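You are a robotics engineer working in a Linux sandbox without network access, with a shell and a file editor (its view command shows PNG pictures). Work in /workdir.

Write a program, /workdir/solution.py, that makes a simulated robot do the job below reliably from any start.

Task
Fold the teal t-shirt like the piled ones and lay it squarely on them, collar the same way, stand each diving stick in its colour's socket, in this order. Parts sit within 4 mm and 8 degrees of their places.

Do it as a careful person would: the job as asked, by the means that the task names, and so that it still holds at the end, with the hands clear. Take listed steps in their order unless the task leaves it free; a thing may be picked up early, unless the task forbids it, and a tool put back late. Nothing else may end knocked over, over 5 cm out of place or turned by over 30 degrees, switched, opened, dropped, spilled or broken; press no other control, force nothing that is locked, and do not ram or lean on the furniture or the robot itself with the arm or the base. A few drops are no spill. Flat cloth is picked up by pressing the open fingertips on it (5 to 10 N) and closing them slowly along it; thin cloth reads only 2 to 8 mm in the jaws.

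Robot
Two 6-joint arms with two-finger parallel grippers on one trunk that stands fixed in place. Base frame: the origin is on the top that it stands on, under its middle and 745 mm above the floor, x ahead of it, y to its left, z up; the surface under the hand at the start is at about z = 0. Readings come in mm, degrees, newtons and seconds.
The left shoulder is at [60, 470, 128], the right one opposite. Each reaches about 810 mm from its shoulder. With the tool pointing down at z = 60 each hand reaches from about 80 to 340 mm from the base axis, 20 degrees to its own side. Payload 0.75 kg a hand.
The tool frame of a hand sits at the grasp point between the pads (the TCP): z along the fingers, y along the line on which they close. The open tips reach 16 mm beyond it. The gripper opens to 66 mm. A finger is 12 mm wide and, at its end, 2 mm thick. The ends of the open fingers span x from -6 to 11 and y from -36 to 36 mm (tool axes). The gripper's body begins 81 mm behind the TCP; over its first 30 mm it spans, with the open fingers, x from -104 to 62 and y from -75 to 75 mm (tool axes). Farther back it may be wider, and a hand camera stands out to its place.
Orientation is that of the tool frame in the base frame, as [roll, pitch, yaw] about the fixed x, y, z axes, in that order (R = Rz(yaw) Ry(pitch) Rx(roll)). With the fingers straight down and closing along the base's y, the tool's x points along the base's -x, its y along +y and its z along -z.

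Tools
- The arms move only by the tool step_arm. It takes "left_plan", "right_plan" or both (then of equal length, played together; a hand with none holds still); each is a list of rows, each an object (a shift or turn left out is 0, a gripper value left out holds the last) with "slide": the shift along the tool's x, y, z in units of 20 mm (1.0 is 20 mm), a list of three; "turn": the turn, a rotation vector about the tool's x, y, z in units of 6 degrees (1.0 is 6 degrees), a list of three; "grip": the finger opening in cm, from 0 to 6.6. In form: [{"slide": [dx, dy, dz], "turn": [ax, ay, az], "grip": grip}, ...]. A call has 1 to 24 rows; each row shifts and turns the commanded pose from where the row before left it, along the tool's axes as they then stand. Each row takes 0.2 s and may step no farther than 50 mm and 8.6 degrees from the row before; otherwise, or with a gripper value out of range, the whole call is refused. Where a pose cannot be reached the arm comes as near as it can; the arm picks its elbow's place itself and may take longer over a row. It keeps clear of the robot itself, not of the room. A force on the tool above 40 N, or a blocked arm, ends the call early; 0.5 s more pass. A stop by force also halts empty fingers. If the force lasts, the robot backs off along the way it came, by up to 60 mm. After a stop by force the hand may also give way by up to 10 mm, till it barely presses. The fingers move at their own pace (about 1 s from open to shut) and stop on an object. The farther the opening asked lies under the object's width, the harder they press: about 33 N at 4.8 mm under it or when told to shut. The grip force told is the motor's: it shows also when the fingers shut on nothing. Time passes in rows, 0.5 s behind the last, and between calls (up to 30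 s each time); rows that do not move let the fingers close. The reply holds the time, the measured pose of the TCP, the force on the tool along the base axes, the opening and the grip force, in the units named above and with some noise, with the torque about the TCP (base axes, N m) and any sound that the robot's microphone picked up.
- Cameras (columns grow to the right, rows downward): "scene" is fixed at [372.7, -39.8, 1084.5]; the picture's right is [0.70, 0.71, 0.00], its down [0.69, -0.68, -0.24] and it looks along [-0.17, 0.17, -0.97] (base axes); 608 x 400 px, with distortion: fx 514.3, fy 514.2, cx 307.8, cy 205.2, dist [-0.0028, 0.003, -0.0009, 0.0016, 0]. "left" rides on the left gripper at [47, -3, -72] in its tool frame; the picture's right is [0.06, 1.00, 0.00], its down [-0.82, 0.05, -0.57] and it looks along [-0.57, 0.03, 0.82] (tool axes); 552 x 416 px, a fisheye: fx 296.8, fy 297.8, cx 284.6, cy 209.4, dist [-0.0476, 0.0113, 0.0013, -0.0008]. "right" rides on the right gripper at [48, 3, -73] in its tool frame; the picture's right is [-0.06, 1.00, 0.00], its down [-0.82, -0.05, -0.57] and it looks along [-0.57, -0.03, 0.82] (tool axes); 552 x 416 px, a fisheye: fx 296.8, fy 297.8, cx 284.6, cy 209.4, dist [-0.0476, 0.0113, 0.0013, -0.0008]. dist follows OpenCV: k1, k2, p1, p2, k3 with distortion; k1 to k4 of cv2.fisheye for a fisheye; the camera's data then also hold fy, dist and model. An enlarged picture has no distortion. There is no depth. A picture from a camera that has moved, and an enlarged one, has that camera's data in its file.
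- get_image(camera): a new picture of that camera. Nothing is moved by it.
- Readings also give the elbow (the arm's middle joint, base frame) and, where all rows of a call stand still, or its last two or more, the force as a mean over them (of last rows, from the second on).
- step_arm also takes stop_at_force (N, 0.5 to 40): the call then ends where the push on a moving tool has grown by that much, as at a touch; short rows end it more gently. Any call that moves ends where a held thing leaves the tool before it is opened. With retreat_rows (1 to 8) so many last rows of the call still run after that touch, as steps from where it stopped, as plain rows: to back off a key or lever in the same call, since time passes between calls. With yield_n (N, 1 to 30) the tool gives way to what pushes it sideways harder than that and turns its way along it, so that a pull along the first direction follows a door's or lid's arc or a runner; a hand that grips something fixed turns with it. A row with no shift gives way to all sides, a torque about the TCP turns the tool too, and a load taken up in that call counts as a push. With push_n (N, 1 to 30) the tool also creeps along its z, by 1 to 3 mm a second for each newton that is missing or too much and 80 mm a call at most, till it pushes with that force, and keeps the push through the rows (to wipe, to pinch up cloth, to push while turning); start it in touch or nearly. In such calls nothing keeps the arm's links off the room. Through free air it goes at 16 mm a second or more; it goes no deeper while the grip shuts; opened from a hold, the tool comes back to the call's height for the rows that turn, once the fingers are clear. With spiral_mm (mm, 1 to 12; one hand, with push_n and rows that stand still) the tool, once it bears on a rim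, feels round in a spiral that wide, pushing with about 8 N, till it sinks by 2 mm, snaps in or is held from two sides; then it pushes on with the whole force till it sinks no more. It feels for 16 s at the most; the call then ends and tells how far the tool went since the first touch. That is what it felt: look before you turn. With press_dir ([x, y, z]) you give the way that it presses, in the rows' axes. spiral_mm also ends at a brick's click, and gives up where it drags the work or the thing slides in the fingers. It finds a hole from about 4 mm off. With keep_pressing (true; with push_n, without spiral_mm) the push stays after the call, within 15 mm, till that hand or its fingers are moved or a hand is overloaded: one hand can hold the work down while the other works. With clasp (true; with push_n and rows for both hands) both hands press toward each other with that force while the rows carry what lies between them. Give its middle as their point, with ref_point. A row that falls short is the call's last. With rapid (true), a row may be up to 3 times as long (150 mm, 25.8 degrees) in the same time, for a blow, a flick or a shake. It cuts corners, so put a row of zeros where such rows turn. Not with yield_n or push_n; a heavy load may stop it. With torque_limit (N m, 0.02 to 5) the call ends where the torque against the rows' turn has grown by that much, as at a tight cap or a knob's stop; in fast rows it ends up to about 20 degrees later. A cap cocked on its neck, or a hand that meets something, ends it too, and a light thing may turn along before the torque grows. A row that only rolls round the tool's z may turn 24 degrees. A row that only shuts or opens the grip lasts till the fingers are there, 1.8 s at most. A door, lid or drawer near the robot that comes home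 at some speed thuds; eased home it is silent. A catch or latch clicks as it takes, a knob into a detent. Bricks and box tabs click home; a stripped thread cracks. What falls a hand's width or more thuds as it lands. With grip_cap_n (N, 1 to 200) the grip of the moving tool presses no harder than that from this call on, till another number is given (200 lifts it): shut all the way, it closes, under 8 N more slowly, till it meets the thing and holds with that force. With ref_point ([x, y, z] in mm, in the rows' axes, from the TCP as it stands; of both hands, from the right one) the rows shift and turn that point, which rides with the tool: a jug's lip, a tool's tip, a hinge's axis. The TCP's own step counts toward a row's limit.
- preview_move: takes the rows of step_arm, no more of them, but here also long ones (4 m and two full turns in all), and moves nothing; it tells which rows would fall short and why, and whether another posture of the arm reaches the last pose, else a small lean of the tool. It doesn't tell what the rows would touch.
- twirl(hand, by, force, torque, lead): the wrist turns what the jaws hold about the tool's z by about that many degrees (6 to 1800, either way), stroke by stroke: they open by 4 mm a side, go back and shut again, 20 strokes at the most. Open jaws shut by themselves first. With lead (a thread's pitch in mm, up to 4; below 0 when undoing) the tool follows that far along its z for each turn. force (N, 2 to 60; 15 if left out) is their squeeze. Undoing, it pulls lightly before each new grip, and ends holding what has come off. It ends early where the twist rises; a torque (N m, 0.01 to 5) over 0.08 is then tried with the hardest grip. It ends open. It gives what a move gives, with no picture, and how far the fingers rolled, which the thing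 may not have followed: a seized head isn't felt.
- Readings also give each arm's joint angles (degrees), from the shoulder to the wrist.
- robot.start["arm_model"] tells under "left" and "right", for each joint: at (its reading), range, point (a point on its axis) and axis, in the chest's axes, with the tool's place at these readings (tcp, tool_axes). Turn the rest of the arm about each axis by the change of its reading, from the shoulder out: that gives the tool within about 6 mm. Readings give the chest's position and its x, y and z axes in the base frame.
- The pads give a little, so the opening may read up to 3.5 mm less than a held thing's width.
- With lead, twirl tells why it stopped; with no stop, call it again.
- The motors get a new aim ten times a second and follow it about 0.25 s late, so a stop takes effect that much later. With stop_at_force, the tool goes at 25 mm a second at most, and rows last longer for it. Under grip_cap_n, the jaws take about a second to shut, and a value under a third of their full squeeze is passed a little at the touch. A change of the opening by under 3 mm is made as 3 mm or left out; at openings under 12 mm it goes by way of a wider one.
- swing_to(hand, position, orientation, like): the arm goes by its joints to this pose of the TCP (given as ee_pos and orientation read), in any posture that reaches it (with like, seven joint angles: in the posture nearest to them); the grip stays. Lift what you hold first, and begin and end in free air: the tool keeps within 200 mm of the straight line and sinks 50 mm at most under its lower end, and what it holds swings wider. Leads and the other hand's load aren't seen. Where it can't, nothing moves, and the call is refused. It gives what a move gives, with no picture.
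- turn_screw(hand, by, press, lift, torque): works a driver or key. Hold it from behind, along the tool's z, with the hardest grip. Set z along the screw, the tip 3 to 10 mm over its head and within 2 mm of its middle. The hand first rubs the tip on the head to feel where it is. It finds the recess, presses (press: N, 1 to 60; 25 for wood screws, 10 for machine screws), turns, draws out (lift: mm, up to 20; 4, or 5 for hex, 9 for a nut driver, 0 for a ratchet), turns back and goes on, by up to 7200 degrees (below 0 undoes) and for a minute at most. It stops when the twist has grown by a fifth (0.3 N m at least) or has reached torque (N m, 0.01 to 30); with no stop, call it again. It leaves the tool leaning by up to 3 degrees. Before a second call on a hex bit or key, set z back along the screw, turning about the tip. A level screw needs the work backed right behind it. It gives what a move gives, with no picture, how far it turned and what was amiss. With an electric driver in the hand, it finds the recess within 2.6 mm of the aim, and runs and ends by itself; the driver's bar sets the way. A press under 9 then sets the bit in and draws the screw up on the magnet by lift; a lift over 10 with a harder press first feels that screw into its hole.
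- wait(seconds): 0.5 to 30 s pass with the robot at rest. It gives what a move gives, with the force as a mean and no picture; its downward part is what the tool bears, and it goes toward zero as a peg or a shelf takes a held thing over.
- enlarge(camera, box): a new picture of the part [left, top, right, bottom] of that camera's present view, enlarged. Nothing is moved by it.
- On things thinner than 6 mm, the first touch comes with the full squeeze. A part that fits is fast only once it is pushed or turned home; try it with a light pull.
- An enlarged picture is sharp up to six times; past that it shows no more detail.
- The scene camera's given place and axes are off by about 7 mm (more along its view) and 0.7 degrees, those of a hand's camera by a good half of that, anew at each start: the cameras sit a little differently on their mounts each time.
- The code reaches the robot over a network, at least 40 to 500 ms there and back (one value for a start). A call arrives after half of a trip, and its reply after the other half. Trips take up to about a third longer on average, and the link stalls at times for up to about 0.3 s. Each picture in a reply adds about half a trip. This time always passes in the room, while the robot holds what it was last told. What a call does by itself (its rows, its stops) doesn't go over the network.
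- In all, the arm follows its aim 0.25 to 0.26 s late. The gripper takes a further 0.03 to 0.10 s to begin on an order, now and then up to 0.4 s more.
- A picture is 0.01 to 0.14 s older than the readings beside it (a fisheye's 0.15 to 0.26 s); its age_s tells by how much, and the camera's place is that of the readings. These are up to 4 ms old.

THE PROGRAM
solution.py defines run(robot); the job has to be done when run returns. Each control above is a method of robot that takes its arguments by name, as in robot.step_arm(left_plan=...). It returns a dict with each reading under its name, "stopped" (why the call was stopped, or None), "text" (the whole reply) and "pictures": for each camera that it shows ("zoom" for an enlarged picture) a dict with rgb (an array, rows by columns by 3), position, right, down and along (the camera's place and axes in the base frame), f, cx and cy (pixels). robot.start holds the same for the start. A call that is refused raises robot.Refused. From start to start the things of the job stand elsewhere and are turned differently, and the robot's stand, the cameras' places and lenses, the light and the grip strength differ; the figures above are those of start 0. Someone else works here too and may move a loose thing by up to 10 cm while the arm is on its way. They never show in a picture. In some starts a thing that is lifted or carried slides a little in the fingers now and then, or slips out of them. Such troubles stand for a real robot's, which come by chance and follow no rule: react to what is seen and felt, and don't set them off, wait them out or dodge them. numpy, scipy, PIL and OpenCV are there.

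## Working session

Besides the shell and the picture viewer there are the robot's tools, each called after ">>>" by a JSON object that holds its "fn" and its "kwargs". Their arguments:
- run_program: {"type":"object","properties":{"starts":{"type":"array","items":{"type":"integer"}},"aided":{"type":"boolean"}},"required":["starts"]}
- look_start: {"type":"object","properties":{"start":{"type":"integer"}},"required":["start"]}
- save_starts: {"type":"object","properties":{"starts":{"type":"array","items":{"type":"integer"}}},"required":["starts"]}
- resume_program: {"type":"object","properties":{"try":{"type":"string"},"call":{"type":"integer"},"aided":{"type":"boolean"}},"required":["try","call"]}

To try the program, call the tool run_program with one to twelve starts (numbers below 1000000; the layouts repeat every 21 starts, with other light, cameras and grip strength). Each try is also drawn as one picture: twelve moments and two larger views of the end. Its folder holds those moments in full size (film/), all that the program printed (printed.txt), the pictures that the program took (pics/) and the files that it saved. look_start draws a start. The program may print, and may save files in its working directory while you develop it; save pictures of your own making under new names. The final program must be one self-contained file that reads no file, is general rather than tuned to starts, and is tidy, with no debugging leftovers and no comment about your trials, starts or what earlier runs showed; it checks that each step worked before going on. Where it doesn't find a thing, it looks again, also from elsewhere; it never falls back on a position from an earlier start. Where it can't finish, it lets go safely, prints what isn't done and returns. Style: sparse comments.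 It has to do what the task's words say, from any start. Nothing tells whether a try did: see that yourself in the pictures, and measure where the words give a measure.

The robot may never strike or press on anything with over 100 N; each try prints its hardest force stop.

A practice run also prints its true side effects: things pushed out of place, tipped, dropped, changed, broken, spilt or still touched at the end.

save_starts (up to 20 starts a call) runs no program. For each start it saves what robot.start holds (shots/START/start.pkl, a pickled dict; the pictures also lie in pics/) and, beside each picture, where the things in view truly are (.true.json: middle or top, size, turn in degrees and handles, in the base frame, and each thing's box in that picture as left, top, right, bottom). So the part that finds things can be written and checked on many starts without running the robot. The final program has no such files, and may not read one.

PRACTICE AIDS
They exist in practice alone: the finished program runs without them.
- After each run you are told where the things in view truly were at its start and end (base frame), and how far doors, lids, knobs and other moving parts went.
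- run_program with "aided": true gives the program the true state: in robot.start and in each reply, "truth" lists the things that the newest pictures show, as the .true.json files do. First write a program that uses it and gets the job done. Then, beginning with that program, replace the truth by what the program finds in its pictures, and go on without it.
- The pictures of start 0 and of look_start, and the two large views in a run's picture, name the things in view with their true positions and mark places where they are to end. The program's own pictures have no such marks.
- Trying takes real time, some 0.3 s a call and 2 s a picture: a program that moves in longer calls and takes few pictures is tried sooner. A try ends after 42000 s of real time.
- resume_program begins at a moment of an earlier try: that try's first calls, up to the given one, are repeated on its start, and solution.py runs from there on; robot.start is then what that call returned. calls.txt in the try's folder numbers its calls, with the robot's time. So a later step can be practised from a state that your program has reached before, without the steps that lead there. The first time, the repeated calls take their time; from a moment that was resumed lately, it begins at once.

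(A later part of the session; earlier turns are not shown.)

```bash
cd /workdir/dev && cat src/e_shirt.py
```

```text
# ---------------------------------------------------------------- folding the shirt

LENGTH, HALF_WIDTH, DIAGONAL = 410.0, 150.0, 405.0
FOLD, HEM_FOLD, FOLDED_LENGTH = 85.0, 76.0, 232.0
THIN_PINCH, THICK_PINCH, TRAIL = 26.0, 32.0, 40.0
LEFT_GRIPS, STRETCH = ((10, 62), (192, 72), (325, 62)), 792.0


def roomiest(margins, xs, ys, angles):
    """The frame whose smallest margins are widest."""
    frames = (Frame((x, y), angle) for x, y, angle in itertools.product(xs, ys, angles))
    best = min(frames, key=lambda frame: np.exp(-np.hstack(margins(frame)) / 15).sum())  #D
    roomiest.margins = np.hstack(margins(best)).round().astype(int).tolist()  #D
    return best  #D
    return min(frames, key=lambda frame: np.exp(-np.hstack(margins(frame)) / 15).sum())  #F


def both(frame, s, w, z):
    """Places for the left and the right hand; s, w and z are each one number or one for each hand."""
    return [at(frame.place(*p[:2]), p[2]) for p in np.broadcast(s, w, z)]


class ShirtJob:
    """Spreads the shirt on its front, folds its sides and its lower half, and turns it over onto the pile."""

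    def __init__(self, rig, marks):
        self.rig, self.left, self.right = rig, rig.arms["left"], rig.arms["right"]
        rig.move(right=park(rig, "right"))
        self.pile = find_pile(rig)
        self.sticks = vec([p[:2] + (0, d) for p in marks.values() for d in (-60, 0, 60)])
        self.shirt = self.look([(330, -430), (330, -200)])
        self.edge = table_edge(self.shirt.views)
        self.lane = roomiest(self.lane_margins, range(90, 240, 10), range(-440, -100, 10), range(0, 31, 3))
        rig.log('lane', self.lane.origin, self.lane.angle, 'edge', self.edge, roomiest.margins)  #D
        self.bed = roomiest(self.bed_margins, range(360, 480, 10), range(-180, -40, 10), range(70, 91, 5))
        rig.log('bed', self.bed.origin, self.bed.angle, roomiest.margins)  #D
        self.slant = roomiest(self.slant_margins, range(200, 440, 15), range(-560, -300, 15), range(40, 81, 5))
        rig.log('slant', self.slant.origin, self.slant.angle, roomiest.margins)  #D
        self.hands = Hands(rig, self.pile, self.lane.place(270, 40))
        self.lead, self.draws = None, 0

    def spare_reach(self, points):
        """How much farther the left hand could pinch; beside the pile it has to stay steep to clear it."""
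        ways = vec(points).reshape(-1, 2) - self.left.shoulder[:2]
        distances = norm(ways, axis=1)
        camera = self.left.shoulder[:2] + ways * (1 - 112 / distances)[:, None]
        return np.where(off_pile(self.pile, camera) < 20, 708, 746) - distances

    def lane_margins(self, lane):
        """The lane is where the shirt is folded: it starts in the middle of the hem and runs toward the collar."""
        corners = self.pile.places([(s, w) for s in (0, PILE_LENGTH) for w in (-PILE_WIDTH / 2, PILE_WIDTH / 2)])
        return (self.spare_reach(lane.places(LEFT_GRIPS)) + 5,
                (norm(lane.places([(5, -140), (5, -100), (5, -60)]) - self.right.shoulder[:2], axis=1).min() - 150) * 2,
                self.edge + vec(15, 30) - lane.places([(410, -50), (320, -230)])[:, 0],
                lane.local(corners)[:, 1].min() - HALF_WIDTH + 15,
                lane.local(self.sticks)[:, 1].min() - HALF_WIDTH,
                off_pile(self.pile, lane.places([(230, 195), (320, 230)])).min() / 2 + 45,
                660 - self.right.distance(lane.place(300, 220)),
                lane.place(20, 132)[0] - 85)

    def bed_margins(self, bed):
        """The bed is where the heap is drawn out into a long bundle: it starts at the bundle's head."""
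        head, tail = bed.places([(0, 0), (-410, 0)])
        return (self.spare_reach(head) + 10, off_pile(self.pile, head) - 20, norm(self.sticks - head, axis=1).min() - 25,
                self.edge - 130 - tail[0], self.edge - 50 - head[0], 45 - abs(head[0] - 380) / 5, 30 - head[1] / 10,
                bed.angle / 2)

    def slant_margins(self, slant):
        """The slant is where the shirt is laid by its diagonal: from a corner of the hem to a point of the neck."""
        neck, hem, hanging, sleeve, tail = slant.places([(DIAGONAL, 0), (124, 251), (0, 265), (420, 170), (-20, 0)])
        return (self.spare_reach([neck, hem]) - (-5, 15), off_pile(self.pile, [neck, hem]) - (25, 45),
                norm(hanging) - 160, norm(hem) - 120, self.right.distance(hanging) - 130, self.edge - 15 - neck[0],
                norm(self.sticks - neck, axis=1).min() - 30, off_pile(self.pile, sleeve) / 4 + 40,
                55 - abs(slant.angle - 26 - self.lane.angle) / 2, self.right.distance(tail) - 155)

    def look(self, spots=None):
        rig, aside = self.rig, (vec(250, 330, 280), aim(-40, 90), 66)
        if norm(rig.pose("left")[0] - aside[0]) > 40:
            rig.move(left=aside)
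        spots = self.lane.places([(60, 20), (300, 110), (280, -130)]) if spots is None else spots
        self.shirt = survey(rig, "right", spots, pick_shirt, 5, [(300, 0), (300, -620), (250, 200), (450, -300)])
        if self.shirt is None:
            raise Trouble("the teal t-shirt was not found")
        t = rig.truth.get('teal t-shirt')  #D
        if t: rig.log('   TRUE', vec(t['own_corners']).astype(int).tolist(), t['neck'], {k: v for k, v in t.items() if k not in ('own_corners', 'neck', 'name', 'corners', 'centre', 'box')})  #D
        return self.look_at_pile() if off_pile(self.pile, self.shirt.middle) < 0 else self.shirt

    def look_at_pile(self):
        self.rig.move(right=park(self.rig, "right"))
        spot = self.pile.place(PILE_LENGTH / 2, 0)
        self.shirt = survey(self.rig, "left", [spot], pick_shirt, PILE_TOP + 14) or self.shirt
        self.rig.move(left=(vec(250, 330, 280), aim(-40, 90), 66))
        return self.shirt

    def corners_toward(self, frame, way):
        """The shirt's left and right corner at its near (-1) or far (1) end."""
        return [self.shirt.farthest(vec(way, side) @ frame.axes) for side in (1, -1)]

    def neck_point(self, collar):
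        """The point of the neck from which the shirt comes to lie on its front."""
        self.draws = 0
        return collar.place(0, -NECK_POINT if face_up(self.shirt) else NECK_POINT)

    def draw_out(self):
        """Hang the shirt from a corner and lay it down lengthwise."""
        hands, shirt, bed = self.hands, self.shirt, self.bed
        collar = find_collar(shirt, 110, 2.7)
        lead, self.lead = self.lead if collar is None else self.neck_point(collar), None
        if lead is not None and abs(shirt.depth(lead)) < 35:
            peak = shirt.farthest(unit(lead - shirt.middle), norm(shirt.outline - lead, axis=1) < 45)
        else:
            peak = find_peak(shirt)
        out, tail = heading(peak - shirt.middle), bed.place(-410, 0)
        options = [hands.attitudes("right", [hands.spot(shirt, peak, 19) + UP * 6], [out + flip]) for flip in (0, 180)]
        frame = options[int(options[0][0] > options[1][0] + 8)][1][0]
        self.rig.log('DRAW OUT', peak, out, 'lead', lead, 'collar', find_collar.best, [round(o[0]) for o in options])  #D
        hands.pinch(shirt, {"right": (peak, out + 90)}, {"right": frame}, 55, 19)
        toward = self.right.toward(tail)
        hands.carry({"right": [(at(peak, 200), frame), (at(tail, 500), aim(toward, 10))]}, rest=2)
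        hands.carry({"right": [(at(tail, 430), aim(toward, 20)), (at(bed.place(-80, 0), 90), aim(bed.angle - 55, 55)),
                               (at(bed.origin, 30), aim(bed.angle - 45, 65))]}, stride=40)
        hands.release(["right"], 45)
        self.draws, self.lead = self.draws + 1, bed.place(20, 0)
        self.look(bed.places([(-100, 0), (-310, 0)]))

    def lay_by_diagonal(self):
        """Hang the bundle between its ends and lay it down sideways, which brings out the hem."""
        shirt = self.shirt
        head = shirt.farthest(bearing(self.bed.angle))
        tail = shirt.farthest(unit(max(shirt.outline, key=lambda p: norm(p - head)) - head))
        ends = vec([self.hands.spot(shirt, p, 14) for p in (head, tail)])
        span, across = min(norm(ends[0] - ends[1]) - 6, DIAGONAL + 10), heading(head - tail) + 90
        self.rig.log('DIAGONAL', head, tail, span)  #D
        spanned = lambda w, z: both(self.slant, (span, 0), w, z)
        self.hands.transport(shirt, {"left": (head, across), "right": (tail, across)},
                             [[ends + UP * 130, spanned(200, 330), spanned(265, 330)],
                              [spanned(265, 280), spanned(0, 25)]], 38, 14, stride=40)
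        # Should the hem not show, the same end gets a second chance; after that the ends take turns.
        self.lead = self.slant.place(span + 15 if self.draws == 1 else -15, 0)
        self.look(self.slant.places([(100, 130), (320, 90)]))

    def lay_by_hem(self, hem):
        """Hang the shirt from the corners of its hem and lay it down in the lane."""
        along, depth = heading(hem[0] - hem[1]) - 90, THIN_PINCH / 2 - 2
        half = np.clip(norm(hem[0] - hem[1]) / 2 - depth, 128, 139)
        start = vec([at(self.shirt.inset(p, depth) + bearing(along) * 25, 90) for p in hem])
        self.rig.log('HEM', hem[0], hem[1], norm(hem[0] - hem[1]), 'half', half)  #D

        def spanned(s, z):
            places = vec(both(self.lane, s, (half, -half), z))
            way = self.left.shoulder - places[0]
            return places + at(unit(way[:2]), 0) * max(norm(way[:2]) - np.sqrt(STRETCH ** 2 - way[2] ** 2), 0)

        lifting = [spanned(s, z) for s, z in ((200, 300), (320, 430), (430, 445), (500, 430))]
        laying = [spanned(s, z) for s, z in ((500, 290), (420, 230), (80, 50), (18, 22))]
        self.hands.transport(self.shirt, {"left": (hem[0], along), "right": (hem[1], along)},
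                             [[start] + lifting, laying], THIN_PINCH, depth, stride=40)
        self.lead = None
        self.look()

    def fetch(self, hand, corner, to):
        """Draw a corner to where the hand that is to take it can get at it."""
        self.rig.log('FETCH', corner, to)  #D
        self.hands.transport(self.shirt, {hand: (corner, heading(to - corner) + 90)},
                             [[at(corner, 30), at(to, 28), at(to, 20)]], 36, 14)
        self.look()

    def flat_frame(self, hem, skew):
        """The frame of a shirt that lies spread out, with the neck's points at s = LENGTH; else None."""
        middle, square = (hem[0] + hem[1]) / 2, heading(hem[0] - hem[1]) - 90
        collar = find_collar(self.shirt, 150, 4.6, Frame(middle + bearing(square) * (LENGTH + 5), square), 75, 18)
        self.rig.log('collar', collar and (collar.origin, collar.angle, norm(collar.origin - middle), heading(collar.origin - middle)), find_collar.best, 'square', square, 'area', self.shirt.area)  #D
        if collar is None or self.shirt.area < 112000 or norm(collar.origin - middle) < LENGTH - 30:
            return None
        axis = heading(collar.origin - middle)
        if (max(abs(wrap(a - axis)) for a in (square, collar.angle)) > skew
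                or abs(Frame(middle, axis).local(self.shirt.middle)[1]) > 26):
            return None
        angle = axis + wrap(collar.angle - axis) / 3
        return Frame(collar.origin - bearing(angle) * LENGTH, angle)

    def within_reach(self, body):
        return self.spare_reach(body.places(LEFT_GRIPS)).min() > min(self.spare_reach(self.lane.places(LEFT_GRIPS)).min(), 0) - 15

    def spread(self):
        """Returns the frame of the shirt once it lies flat on its front."""
        drapes = 0
        for _ in range(16):
            hem = find_hem(self.shirt, self.lane)
            if drapes and self.shirt.area > 112000:
                hem = self.corners_toward(self.lane, -1)
            body = hem and self.flat_frame(hem, 11 + 3 * drapes)
            if body: self.rig.log('  body', body.origin, body.angle, 'reach', self.spare_reach(body.places(LEFT_GRIPS)), 'face up', face_up(self.shirt))  #D
            if body and face_up(self.shirt):
                hem, self.lead = None, self.neck_point(Frame(body.place(LENGTH, 0), body.angle))
            elif body and self.within_reach(body):
                return body
            self.check_time(100000)  #D
            try:
                if hem is None or drapes >= 3:
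                    drapes = 0
                    self.draw_out()
                    self.lay_by_diagonal()
                elif self.spare_reach(hem[0])[0] < -15:
                    self.fetch("right", hem[0], hem[0] + unit(self.left.shoulder[:2] - hem[0]) * (40 - self.spare_reach(hem[0])))
                else:
                    drapes += 1
                    self.lay_by_hem(hem)
            except Upset as upset:  #D
                self.rig.log('UPSET', upset)  #D
            except Upset:  #F
                self.look()
        raise Trouble("the t-shirt could not be spread out")

    def check_time(self, area=np.inf):  #D
        if time.time() - self.rig.t0 > 5400 and self.shirt.area < area: raise Trouble('dev time')  #D

    def follow(self, body, radius=30, turn=18):
        """The body's frame, moved along with the collar."""
        collar = find_collar(self.shirt, 75, 3.6, Frame(body.place(LENGTH, 0), body.angle), radius, turn)
        self.rig.log('  follow', collar and body.local(collar.origin), collar and collar.angle - body.angle, find_collar.best)  #D
        s, w = body.local(self.shirt.outline).T  #D
        self.rig.log('  sides', [(int(w[abs(s - x) < 8].max()), int(w[abs(s - x) < 8].min())) for x in range(20, 400, 45) if (abs(s - x) < 8).any()], 's', s.min(), s.max())  #D
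        if collar is None:
            return body
        angle = collar.angle if abs(wrap(collar.angle - body.angle)) > 18 else body.angle
        return Frame(collar.origin - bearing(angle) * LENGTH, angle)

    def persist(self, step, body):
        """Carry out a step of the folding; it is tried again where the shirt has merely moved or been missed."""
        for _ in range(3):
            area, middle = self.shirt.area, self.shirt.middle
            try:
                return step(body)
            except Upset as upset:  #D
                self.rig.log('UPSET', upset)  #D
            except Upset:  #F
                shift = self.look().middle - middle
                body = self.follow(Frame(body.origin + shift * (norm(shift) > 30), body.angle), 50, 40)
                if abs(self.shirt.area / area - 1) > 0.22:
                    break
        self.lead = self.neck_point(Frame(body.place(LENGTH, 0), body.angle))
        raise Upset("the folding came undone")

    def fold_in(self, body, side, edge, line):
        """Turn the cloth at a point of the edge over the line w = line."""
        depth = THIN_PINCH / 2 - 2
        s, w = body.local(self.hands.spot(self.shirt, edge, depth))
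        free = max(side * (w - line) - THIN_PINCH / 2, 8)
        self.rig.log('FOLD', side, 'at', s, w, 'line', line, 'free', free)  #D
        arc = [at(body.place(max(s, 18), line + side * free * share), z)
               for share, z in ((0.7, 14 + free / 2), (0, 14 + free * 0.75), (-0.7, 18 + free * 0.45), (-1, 24))]
        self.hands.transport(self.shirt, {"right": (edge, body.angle - side * 90)}, [arc], THIN_PINCH, depth, V['trail'], 28)  #D
        self.hands.transport(self.shirt, {"right": (edge, body.angle - side * 90)}, [arc], THIN_PINCH, depth, TRAIL, 28)  #F

    def fold_flaps(self, body, edges, lines):
        folds = [fold for fold in zip((1, -1), edges, lines) if fold[0] * (body.local(fold[1])[1] - fold[2]) > 26]
        for fold in folds:
            self.fold_in(body, *fold)
        if folds:
            self.look(body.places([(80, 0), (310, 0)]))
            body = self.follow(body)
        return body

    def fold_hem_corners(self, body):
        s, w = body.local(self.shirt.outline).T
        middle = np.clip((w[s < s.min() + 70].max() + w[s < s.min() + 70].min()) / 2, -12, 12)
        return self.fold_flaps(body, self.corners_toward(body, -1), (middle + HEM_FOLD, middle - HEM_FOLD))

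    def fold_sleeves(self, body):
        s = body.local(self.shirt.outline)[:, 0]
        among = np.abs(s - LENGTH + 135) < 22
        among = np.abs(s - LENGTH + V['sleeve']) < 22  #D
        return self.fold_flaps(body, [self.shirt.farthest(side * body.axes[1], among) for side in (1, -1)], (FOLD, -FOLD))

    def tuck_in(self, body):
        return self.fold_flaps(body, [self.shirt.farthest(side * body.axes[1]) for side in (1, -1)], (FOLD, -FOLD))

    def end_grips(self, frame, way, depth):
        """Grips at the corners of an end of the shirt, and the s and w of the pinches."""
        edges = self.corners_toward(frame, way)
        s, w = frame.local([self.hands.spot(self.shirt, edge, depth) for edge in edges]).T
        if w[0] - w[1] < 90 or abs(s[0] - s[1]) > 60:
            raise Upset("the shirt's end is not square")
        return {hand: (edge, frame.angle) for hand, edge in zip(("left", "right"), edges)}, s, w

    def fold_half(self, body):
        depth = THIN_PINCH / 2
        grips, s, w = self.end_grips(body, -1, depth)
        root = s + THIN_PINCH / 2
        run = 2 * (LENGTH - FOLDED_LENGTH - 6 - root)
        self.rig.log('HALF', s, w, 'to', root + run)  #D
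        arc = [both(body, root + run * f, w - w.mean() * f, 20 + run.mean() * z)
               for f, z in ((0.08, 0.15), (0.28, 0.34), (0.5, 0.41), (0.72, 0.34), (0.92, 0.16), (1, 0.04))]
        self.hands.transport(self.shirt, grips, [arc], THIN_PINCH + 4, depth, V['trail'])  #D
        self.hands.transport(self.shirt, grips, [arc], THIN_PINCH + 4, depth, TRAIL)  #F
        self.look([body.place(300, 0)])
        return self.follow(body)

    def lay_on_pile(self, angle, way, bias=(0, 0)):
        """Hang the folded shirt from its fold, which is its near (-1) or far (1) end, and lay it on the pile."""
        frame, _, width = squared(self.shirt.outline, angle)
        s = frame.local(self.shirt.outline)[:, 0]
        THICK_PINCH = V['over']  #D
        length, neck, depth = np.ptp(s), s.max() if way < 0 else s.min(), THICK_PINCH / 2
        self.rig.log('TRANSFER', 'size', length, width, 'angle', frame.angle - angle, 'bias', vec(bias))  #D
        if abs(length - PILE_LENGTH) > 45 or abs(width - PILE_WIDTH) > 45:
            raise Upset("the folded shirt is out of shape")
        grips, s, w = self.end_grips(frame, way, depth)
        free = np.abs(s - neck) - THICK_PINCH / 2
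        onto = Frame(self.pile.place((PILE_LENGTH - length) / 2 + bias[0], bias[1]), self.pile.angle)
        self.rig.log('  grips', s, w, 'free', free)  #D
        lifting = [both(frame, s - way * ahead, w, self.shirt.height + z) for ahead, z in ((35, 70), (80, 170))]
        lifting += [both(onto, ahead, w, PILE_TOP + free + 45) for ahead in ((100, 30, 0) if way > 0 else (30, 0))]
        if way < 0:
            lifting.insert(2, both(frame, s + 100, w, PILE_TOP + free + 45))
        laying = [both(onto, free * f, w, PILE_TOP + free * z) for f, z in ((0.02, 1.0), (0.22, 0.8), (0.52, 0.54), (0.8, 0.3))]
        laying.append(both(onto, free - 8, w, PILE_TOP + 24))
        self.hands.transport(self.shirt, grips, [lifting, laying], THICK_PINCH, depth, V['trail'], 30)  #D
        self.hands.transport(self.shirt, grips, [lifting, laying], THICK_PINCH, depth, TRAIL, 30)  #F
        self.look_at_pile()

    def turn_onto_pile(self, body):
        rig = self.rig
        rig.move(right=park(rig, "right"))
        self.pile = self.hands.pile = find_pile(rig, self.pile.place(PILE_LENGTH / 2, 0))
        rig.move(left=(vec(250, 330, 280), aim(-40, 90), 66))
        self.lay_on_pile(body.angle, -1)

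    def judge(self):
        """Whether the shirt on the pile is well folded, whether it lies squarely, and how far its middle is off."""
        shirt, size = self.shirt, vec(PILE_LENGTH, PILE_WIDTH)
        frame = squared(shirt.outline, self.pile.angle)[0]
        own, placed = frame.local(shirt.outline), self.pile.local(shirt.outline) - (PILE_LENGTH / 2, 0)
        overhang = np.r_[placed.max(0), -placed.min(0)] - np.tile(size / 2, 2)
        collar = find_collar(shirt, 75, 4.0, Frame(frame.origin, frame.angle + 180), 45, 20)
        self.rig.log('RESULT', 'size', np.ptp(own, axis=0), 'overhang far,left,near,right', overhang, 'angle', frame.angle - self.pile.angle, 'collar', collar and frame.local(collar.origin), find_collar.best, 'face', face_up(shirt))  #D
        self.rig.log('   TRUE', self.rig.truth.get('teal t-shirt'), self.rig.truth.get('folded white t-shirt'))  #D
        for swing, slant in ((-50, 55), (0, 62)): look_at(self.rig, 'left', at(self.pile.place(115, 0), 55), 270, swing, slant, lowest=110); self.rig.log('oblique')  #D
        self.rig.move(left=(vec(250, 330, 280), aim(-40, 90), 66))  #D
        neat = (face_up(shirt) and (np.abs(np.ptp(own, axis=0) - size) < 27).all()
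                and collar is not None and abs(frame.local(collar.origin)[1]) < 22)
        square = overhang.max() < 15 and overhang.min() > -20 and abs(wrap(frame.angle - self.pile.angle)) < 6
        return neat, square, (placed.max(0) + placed.min(0)) / 2

    def square_up(self):
        """Lay the shirt on the pile anew until it lies squarely; tells whether it is done."""
        bias = vec(0, 0)
        for tries_left in (2, 1, 0):
            neat, square, off = self.judge()
            if not neat or square or not tries_left:
                return neat and square
            if time.time() - self.rig.t0 > 6000: raise Trouble('dev time')  #D
            bias = np.clip(bias - 0.7 * off, -25, 25)
            self.lay_on_pile(self.pile.angle, 1, bias)

    def run(self):
        for _ in range(3):
            try:
                body = self.spread()
                for step in (self.fold_hem_corners, self.fold_sleeves, self.tuck_in, self.fold_half, self.turn_onto_pile):
                    body = self.persist(step, body)
                if self.square_up():
                    return
                self.lead = self.neck_point(Frame(self.pile.origin, self.pile.angle + 180))
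            except Upset as upset:  #D
                self.rig.log('UPSET', upset)  #D
            except Upset:  #F
                self.look()
            if time.time() - self.rig.t0 > 3500: raise Trouble('dev time')  #D
        raise Trouble("the t-shirt does not lie neatly on the pile")
```

```bash
cd /workdir/dev && cat src/c_sight.py src/b_marks.py
```

```text
# ---------------------------------------------------------------- seeing the shirts

DESK = Grid((-100, -780), (660, 460), 2.0)
PILE_LENGTH, PILE_WIDTH, PILE_TOP = 229.0, 189.0, 42.0
NECKLINE = (0, 20, 35, 49, 60, 150), (0, 2, 8, 17, 8, -36)
NECK_DEPTH, NECK_POINT = 17.0, 49.0


def mosaic(views, grid, z):
    """Top view pieced together from the steepest sight of each spot, and where there is one."""
    rgb, best = np.zeros((*grid.shape, 3), np.float32), np.full(grid.shape, 0.55)
    for view in views:
        part, seen = view.top(grid, z)
        eye = view.pose()[0]
        steep = seen * (eye[2] - z) / np.hypot(norm(grid.xy - eye[:2], axis=2), eye[2] - z)
        better = steep > best
        rgb[better], best[better] = part[better], steep[better]
    return rgb, best > 0.55


def even(outline, step=2.0):
    """A closed outline, smoothed, counter-clockwise and with evenly spaced points."""
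    ring = sum(np.roll(outline, i, 0) for i in (-1, 0, 1)) / 3
    if cv2.contourArea(ring.astype(np.float32), oriented=True) < 0:
        ring = ring[::-1]
    ring = np.vstack([ring, ring[:1]])
    run = np.r_[0, np.cumsum(norm(np.diff(ring, axis=0), axis=1))]
    return np.column_stack([np.interp(np.arange(0, run[-1], step), run, ring[:, i]) for i in (0, 1)])


class Blob:
    """A thing's outline in a top view."""

    def __init__(self, outline, rgb, seen):
        self.rgb, self.seen, self.mask, self.outline = rgb, seen, DESK.fill(outline), even(outline)
        self.middle, self.area = DESK.xy[self.mask].mean(0), self.mask.sum() * DESK.step ** 2
        inside = cv2.erode(seen.astype(np.uint8), DESK.disc(10)) > 0
        self.cut = outline[~inside[tuple(DESK.pixels(outline).T[::-1])]]
        inner, outer = (cv2.distanceTransform(m.astype(np.uint8), cv2.DIST_L2, 5) for m in (self.mask, ~self.mask))
        self.depths = (inner - outer) * DESK.step

    def depth(self, p):
        return self.depths[tuple(DESK.pixels(p)[::-1])]

    def farthest(self, way, among=None):
        points = self.outline if among is None else self.outline[among]
        reach = points @ way
        middle = np.median(points[reach > reach.max() - 4], 0)
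        return points[np.argmin(norm(points - middle, axis=1))]

    def inset(self, p, depth):
        """The place nearest to p that lies that far inside the outline."""
        places = DESK.xy[self.depths >= min(depth, self.depths.max())]
        distances = norm(places - p, axis=1)
        return places[distances < distances.min() + 1].mean(0)

    def corners(self, bluntest=0.41, size=60):
        """Outline indices of the convex corners, with the share of a disc that each one fills."""
        disc = DESK.disc(size).astype(np.float32)
        cover = cv2.filter2D(self.mask.astype(np.float32), -1, disc / disc.sum())
        share = cover[tuple(DESK.pixels(self.outline).T[::-1])]
        share = sum(np.roll(share, i) for i in range(-2, 3)) / 5 + np.linspace(0, 1e-4, len(share))
        least = np.min([np.roll(share, i) for i in range(-17, 18) if i], 0)
        return [(i, share[i]) for i in np.flatnonzero((share < least) & (share < bluntest))]

    def stretch(self, i, j):
        """The outline from index i on to index j."""
        return np.roll(self.outline, -i, 0)[:(j - i) % len(self.outline) + 1]


def survey(rig, hand, spots, select, z, others=()):
    """Pictures from above until the thing that select() picks is seen whole; None if it is nowhere."""
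    views, spots, others, blob = [], list(spots), list(others), None
    for _ in range(10):
        views += [v for v in (look_at(rig, hand, at(spot, z), 400) for spot in spots) if v is not None]
        blob = select(views, *mosaic(views, DESK, z))
        if blob is not None and len(blob.cut) > 2 and len(views) < 7:
            spots = [blob.cut[np.argmin(norm(blob.cut - blob.cut.mean(0), axis=1))] + [7 * len(views), 0]]
        elif blob is None and others:
            spots = [others.pop(0)]
        else:
            break
    if blob is not None:
        blob.views, blob.height = views, z
        pickle.dump((np.clip(blob.rgb, 0, 255).astype(np.uint8), blob.outline, rig.truth.get('teal t-shirt'), z), open(f's{rig.calls:03d}.pkl', 'wb'))  #D
        rig.log('survey', hand, len(views), 'area', round(blob.area), 'cut', len(blob.cut))  #D
    return blob


def pick_shirt(views, rgb, seen):
    mask = tidy(coloured(rgb, "teal") & seen, DESK, 6, 10)
    blobs = [Blob(o, rgb, seen) for o in DESK.outlines(mask)[:4] if len(o) > 100]
    dark = [b for b in blobs if np.median(rgb[b.mask].max(1)) < 190 and b.middle[0] < 580 and b.area > 2500]
    return dark[0] if dark else None


def revised(shirt, view, z):
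    """The shirt's outline brought up to date with a close view of a part of it."""
    rgb, seen = view.top(DESK, z)
    eye, teal = view.pose()[0], coloured(rgb, "teal")
    seen &= (norm(DESK.xy - eye[:2], axis=2) < 2.2 * (eye[2] - z)) & (teal | (rgb.max(2) > 70))
    outlines = DESK.outlines(tidy(np.where(seen, teal, shirt.mask), DESK, 6, 10))
    return Blob(outlines[0], rgb, seen) if outlines else shirt


def find_peak(shirt):
    """The corner to lift a heap by: a sharp one that stands apart from the others, as the neck's points do."""
    corners = [(shirt.outline[i], share) for i, share in shirt.corners()]

    def merit(corner):
        apart = min([norm(p - corner[0]) for p, _ in corners if p is not corner[0]] + [130])
        return apart / 1200 + norm(corner[0] - shirt.middle) / 1500 - corner[1]

    find_peak.merits = sorted(round(merit(c), 3) for c in corners)[::-1]  #D
    return max(corners, key=merit)[0] if corners else shirt.farthest(vec(1, -1))


def find_hem(shirt, lane):
    """The hem's left and right corner: the ends of a long straight edge on the near side."""
    best, hem = np.inf, None
    for (i, first), (j, second) in itertools.permutations(shirt.corners(), 2):
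        edge = shirt.stretch(i, j)
        chord = edge[-1] - edge[0]
        bend = np.abs((edge - edge[0]) @ left_of(unit(chord))).max()
        skew = abs(wrap(heading(chord) + 90 - lane.angle))
        if 215 < norm(chord) < 335 and bend < 50 and skew < 60 and shirt.area > 60000:
            cost = (lane.local(edge[[0, -1]])[:, 0].mean() / 60 + (first + second) * 6 + bend / 30 + skew / 40
                    + abs(norm(chord) - 295) / 40)
            if cost < best:
                best, hem = cost, (edge[0], edge[-1])
    return hem


def find_collar(shirt, span, limit, near=None, radius=0.0, turn=0.0):
    """Frame between the neck's two points, facing out of the shirt; None if the outline has no such shape.

    The neckline and the shoulders are matched as far as span to either side, anywhere or close to the frame near.
    """
    w = np.r_[2:62:4, 66:span:8]
    shape = np.tile(np.interp(w, *NECKLINE), 2) + 1j * np.r_[w, -w]
    ring = shirt.outline @ (1, 1j)
    outward = np.angle((np.roll(ring, -25) - np.roll(ring, 25)) / 1j, deg=True)
    i, twist, out = np.mgrid[:len(ring), -12:13:2, -3:4:3].reshape(3, -1)
    angles = outward[i] + twist
    ways = np.exp(1j * np.radians(angles))
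    middles = ring[i] + ways * out
    allowed = np.ones(len(i), bool) if near is None else (
        (abs(middles + ways * NECK_DEPTH - complex(*near.origin)) < radius) & (abs(wrap(angles - near.angle)) < turn))
    points = (middles[allowed, None] + ways[allowed, None] * shape - complex(*DESK.low)) / DESK.step
    costs = np.minimum(np.abs(map_coordinates(shirt.depths, [points.real, points.imag], order=1, cval=8)), 8).mean(1)
    find_collar.best = costs.min(initial=np.inf)  #D
    if costs.min(initial=np.inf) > limit:
        return None
    best = np.flatnonzero(allowed)[costs.argmin()]
    origin = middles[best] + ways[best] * NECK_DEPTH
    return Frame((origin.real, origin.imag), angles[best])


def sun_print(rgb, seen):
    return tidy(coloured(rgb, "yellow") & seen, DESK, 30, 1)


def face_up(shirt):
    return (coloured(shirt.rgb, "yellow") & (shirt.depths > 12)).sum() * DESK.step ** 2 > 1500


def pick_pile(views, rgb, seen):
    """The pale blob round a yellow print."""
    _, saturation, value = cv2.cvtColor(rgb, cv2.COLOR_RGB2HSV).transpose(2, 0, 1)
    for sun in DESK.outlines(sun_print(rgb, seen))[:3]:
        middle, _, length, width, _ = measure(sun)
        radius = norm(DESK.xy - middle, axis=2)
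        about = seen & (radius > 55) & (radius < 110) & ~coloured(rgb, "teal")
        if not 45 < width < length + 1 < 100 or about.sum() < 3000:
            continue
        white, wood = np.percentile(saturation[about], 25), np.median(saturation[seen & (radius > 150)])
        pale = seen & (saturation < (white + wood) / 2) & (value > 0.55 * np.median(value[about]))
        mask = tidy(tidy((pale & (radius < 215)) | (radius < 46), DESK, 4, 16), DESK, 30, 1)
        for outline in DESK.outlines(mask):
            if white < wood - 0.1 and DESK.fill(outline)[radius < 3].all():
                blob = Blob(outline, rgb, seen)
                blob.print = middle
                return blob
    return None


def squared(outline, angle):
    """Frame at the middle of the near edge of the rectangle that fits an outline, and its length and width."""
    def sides(a):
        s, w = Frame((0, 0), a).local(outline).T
        return np.percentile(s, [6, 90]), np.percentile(w, [10, 90]), s, w

    def misfit(a):
        (near, far), (right, left), s, w = sides(a)
        return np.minimum(np.abs([s - near, s - far, w - right, w - left]).min(0), 8).mean()

    angle = min(angle + np.arange(-30, 30, 0.5), key=misfit)
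    (near, far), (right, left), _, _ = sides(angle)
    return Frame(Frame((0, 0), angle).place(near, (right + left) / 2), angle), far - near, left - right


def find_pile(rig, spot=vec(220, 80)):
    """The pile's frame: it starts in the middle of the collar edge and runs toward the fold."""
    for _ in range(4):
        blob = survey(rig, "left", [spot], pick_pile, PILE_TOP - 10, [(220, -60), (200, 220), (350, 80), (250, -220)])
        if blob is None:
            break
        frame, length, width = squared(blob.outline, heading(blob.print - blob.middle))
        rig.log('pile', frame.place(length / 2, 0), frame.angle, length, width, rig.truth.get('folded white t-shirt'))  #D
        if norm(blob.middle - spot) < 70 and abs(length - PILE_LENGTH) < 40 and abs(width - PILE_WIDTH) < 30:
            return Frame(frame.place(length + 5 - PILE_LENGTH, 0), frame.angle)
        spot = blob.middle + (0, 0 if norm(blob.middle - spot) > 30 else 45)
    raise Trouble("the pile was not found")


def table_edge(views):
    """How far ahead the table ends."""
    strip = Grid((420, -620), (660, -20), 2.0)
    rgb, seen = mosaic(views, strip, 0)
    steps = norm(rgb[4:] - rgb[:-4], axis=2) * (seen[4:] & seen[:-4])
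    strength = np.minimum(steps, 60).sum(1) / np.maximum((seen[4:] & seen[:-4]).sum(1), 40)
    return strip.xy[np.argmax(strength) + 2, 0, 0] if strength.max() > 22 else 600.0


# ---------------------------------------------------------------- sticks, sockets, calibration

STICKS = ("purple", "green", "pink", "yellow", "blue", "red")
STICK_LENGTH, STICK_AXIS, SOCKET_TOP, SOCKET_MIDDLE = 120.0, 8.0, 36.0, 22.0
BENCH = Grid((60, -180), (620, 680), 1.0)


def whole_blobs(rgb, seen, grid, colour, gaps):
    """Measures of the blobs of a colour that nothing cuts off."""
    inside = cv2.erode(seen.astype(np.uint8), grid.disc(5)) > 0
    outlines = grid.outlines(tidy(coloured(rgb, colour) & seen, grid, 3, gaps))
    return [measure(o) for o in outlines if len(o) > 40 and inside[tuple(grid.pixels(o).T[::-1])].all()]


def lying_sticks(view, slack=0.1, grid=BENCH):
    """Middle and direction of each stick that lies in full view."""
    rgb, seen = view.top(grid, STICK_AXIS)
    found = {}
    for colour in STICKS:
        mask = tidy(coloured(rgb, colour) & seen, grid, 5, 1)
        parts = [o for o in grid.outlines(mask) if len(o) > 40 and measure(o)[3] < 45][:7]
        inside = cv2.erode(seen.astype(np.uint8), grid.disc(5)) > 0
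        best = slack
        for count in (1, 2, 3):
            for group in itertools.combinations(parts, count):
                outline = np.vstack(group)
                middle, along, length, width, area = measure(outline)
                filled = sum(measure(o)[4] for o in group) / max(area, 1)
                miss = abs(length / (STICK_LENGTH + 2) - 1)
                if (miss < best and 11 < width < 45 and filled > 0.68
                        and inside[tuple(grid.pixels(outline).T[::-1])].all()):
                    best, found[colour] = miss, (middle, along)
    return found


def sockets(view, grid=BENCH):
    """Middle of each socket in view: a round blob of colour beside others of its kind."""
    rgb, seen = view.top(grid, SOCKET_MIDDLE)
    blobs = [(colour, middle) for colour in STICKS
             for middle, _, length, width, _ in whole_blobs(rgb, seen, grid, colour, 13)
             if 23 < width < 42 and length < 85]
    mates = lambda p, colour: {c for c, q in blobs if c != colour and 38 < norm(p - q) < 80}
    return {c: p for c, p in sorted(blobs, key=lambda b: len(mates(b[1], b[0]))) if len(mates(p, c)) >= 2}


def sightings(view, slack):
    marks = {("stick", c): at(p, STICK_AXIS) for c, (p, _) in lying_sticks(view, slack).items()}
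    marks.update({("socket", c): at(p, SOCKET_MIDDLE) for c, p in sockets(view).items()})
    return marks


def adjust(arms, views, slack):
    """Bundle adjustment of both arms' errors and of the sticks' and sockets' places."""
    seen = [sightings(view, slack) for view in views]
    names = sorted({name for marks in seen for name in marks})
    if not names:
        return {}, dict.fromkeys(arms, 0)
    guess = vec([np.median([marks[n] for marks in seen if n in marks], 0) for n in names])
    data = [(view, [names.index(n) for n in marks], view.pixels(list(marks.values())),
             vec([0.5 if n[0] == "socket" else 1 for n in marks])[:, None]) for view, marks in zip(views, seen) if marks]
    spread = np.tile(vec(1.0, 0.7, 1.0, 2.5, 1.5, 2.0, 2.0, 2.0, 2.0, 0.3, 0.3, 0.3), 2)
    freedom = vec([[40, 40, 3 if n[0] == "socket" else 0.4] for n in names])

    def unpack(x):
        return dict(zip(arms, (x[:24] * spread).reshape(2, 12))), guess + x[24:].reshape(-1, 3) * freedom

    def misses(x):
        errors, points = unpack(x)
        pixels = np.concatenate([((view.pixels(points[i], view.pose(errors[view.arm.name])) - uv) * weight).ravel()
                                 for view, i, uv, weight in data]) / 0.6
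        return np.r_[np.sign(pixels) * np.sqrt(4 * np.log1p(pixels ** 2 / 4)), x]

    x = np.r_[np.concatenate([arm.error for arm in arms.values()]) / spread, np.zeros(guess.size)]
    r = least_squares(misses, x, max_nfev=40)  #D
    x = r.x  #D
    x = least_squares(misses, x, max_nfev=40).x  #F
    errors, points = unpack(x)
    for name, arm in arms.items():
        arm.error = errors[name]
    adjust.fit, adjust.spread = r, spread  #D
    counts = {h: sum(len(i) for view, i, _, _ in data if view.arm.name == h) for h in arms}
    return dict(zip(names, points)), counts


def park(rig, hand):
    arm = rig.arms[hand]
    place = arm.shoulder * [1, 1, 0] + vec(170, 130 * np.sign(arm.shoulder[1]), 280)
    return place, aim(arm.toward(place), 90), 66


def look_at(rig, hand, target, distance, swing=0.0, slant=0.0, roll=0.0, lowest=150):
    """Picture of a target, from as near the asked viewpoint as the arm gets; None if there is none."""
    arm = rig.arms[hand]
    for more, farther in sorted(itertools.product(range(0, 45, 5), range(-90, 200, 30)),
                                key=lambda o: o[0] + abs(o[1]) / 4):
        pose = viewing_pose(arm, target, distance + farther, swing, slant + more, roll)
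        if pose[0][2] > lowest and arm.easy(pose):
            rig.move(**{hand: (*pose, 66)}, rest=1)
            return rig.look(hand)
    return None


def calibrate(rig):
    """The joints read some degrees off: find by how much from pictures taken in different postures."""
    rig.move(right=park(rig, "right"))
    views, marks = [], {}
    for spot in ((380, 320, 0), (400, 120, 0), (300, 480, 0), (300, 200, 0)):
        views.append(look_at(rig, "left", spot, 380, slant=10))
        marks.update(sightings(views[-1], 0.15))
        if len(marks) >= 10:
            break
    if len(marks) < 3:
        raise Trouble("the diving sticks and their stand were not found")
    middle = at(np.mean(list(marks.values()), 0), 10)
    for viewpoint in ((330, 0, 10, -70), (300, -60, 35, -20), (250, 0, 40, 0), (300, 60, 35, 20),
                      (330, 0, 10, 70), (330, 0, 0, 140)):
        views.append(look_at(rig, "left", middle, *viewpoint))
    rig.move(left=park(rig, "left"))
    for viewpoint in ((700, 0, 55, 0), (480, -20, 50, -40), (420, 0, 40, 0), (360, 0, 50, 0), (480, 20, 50, 40),
                      (430, 0, 45, 90), (600, 0, 50, 60)):
        views.append(look_at(rig, "right", middle, *viewpoint))
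    views = [view for view in views if view is not None]
    for slack in (0.2, 0.08):
        marks, counts = adjust(rig.arms, views, slack)
    rig.log('calibrated', counts, *[a.error for a in rig.arms.values()], 'res', np.median(np.abs(adjust.fit.fun[:-60])))  #D
    if rig.truth:  #D
        SOCK = {'purple': (-50, -25), 'green': (-50, 25), 'pink': (0, -25), 'yellow': (0, 25), 'blue': (50, -25), 'red': (50, 25)}  #D
        rig.log('  mark errors', [(p - (rig.truth[n[1] + ' diving stick']['centre'] if n[0] == 'stick' else vec(rig.truth['diving stick stand']['centre']) + [*SOCK[n[1]], 4])).round(0).astype(int).tolist() for n, p in marks.items()])  #D
    return marks
```

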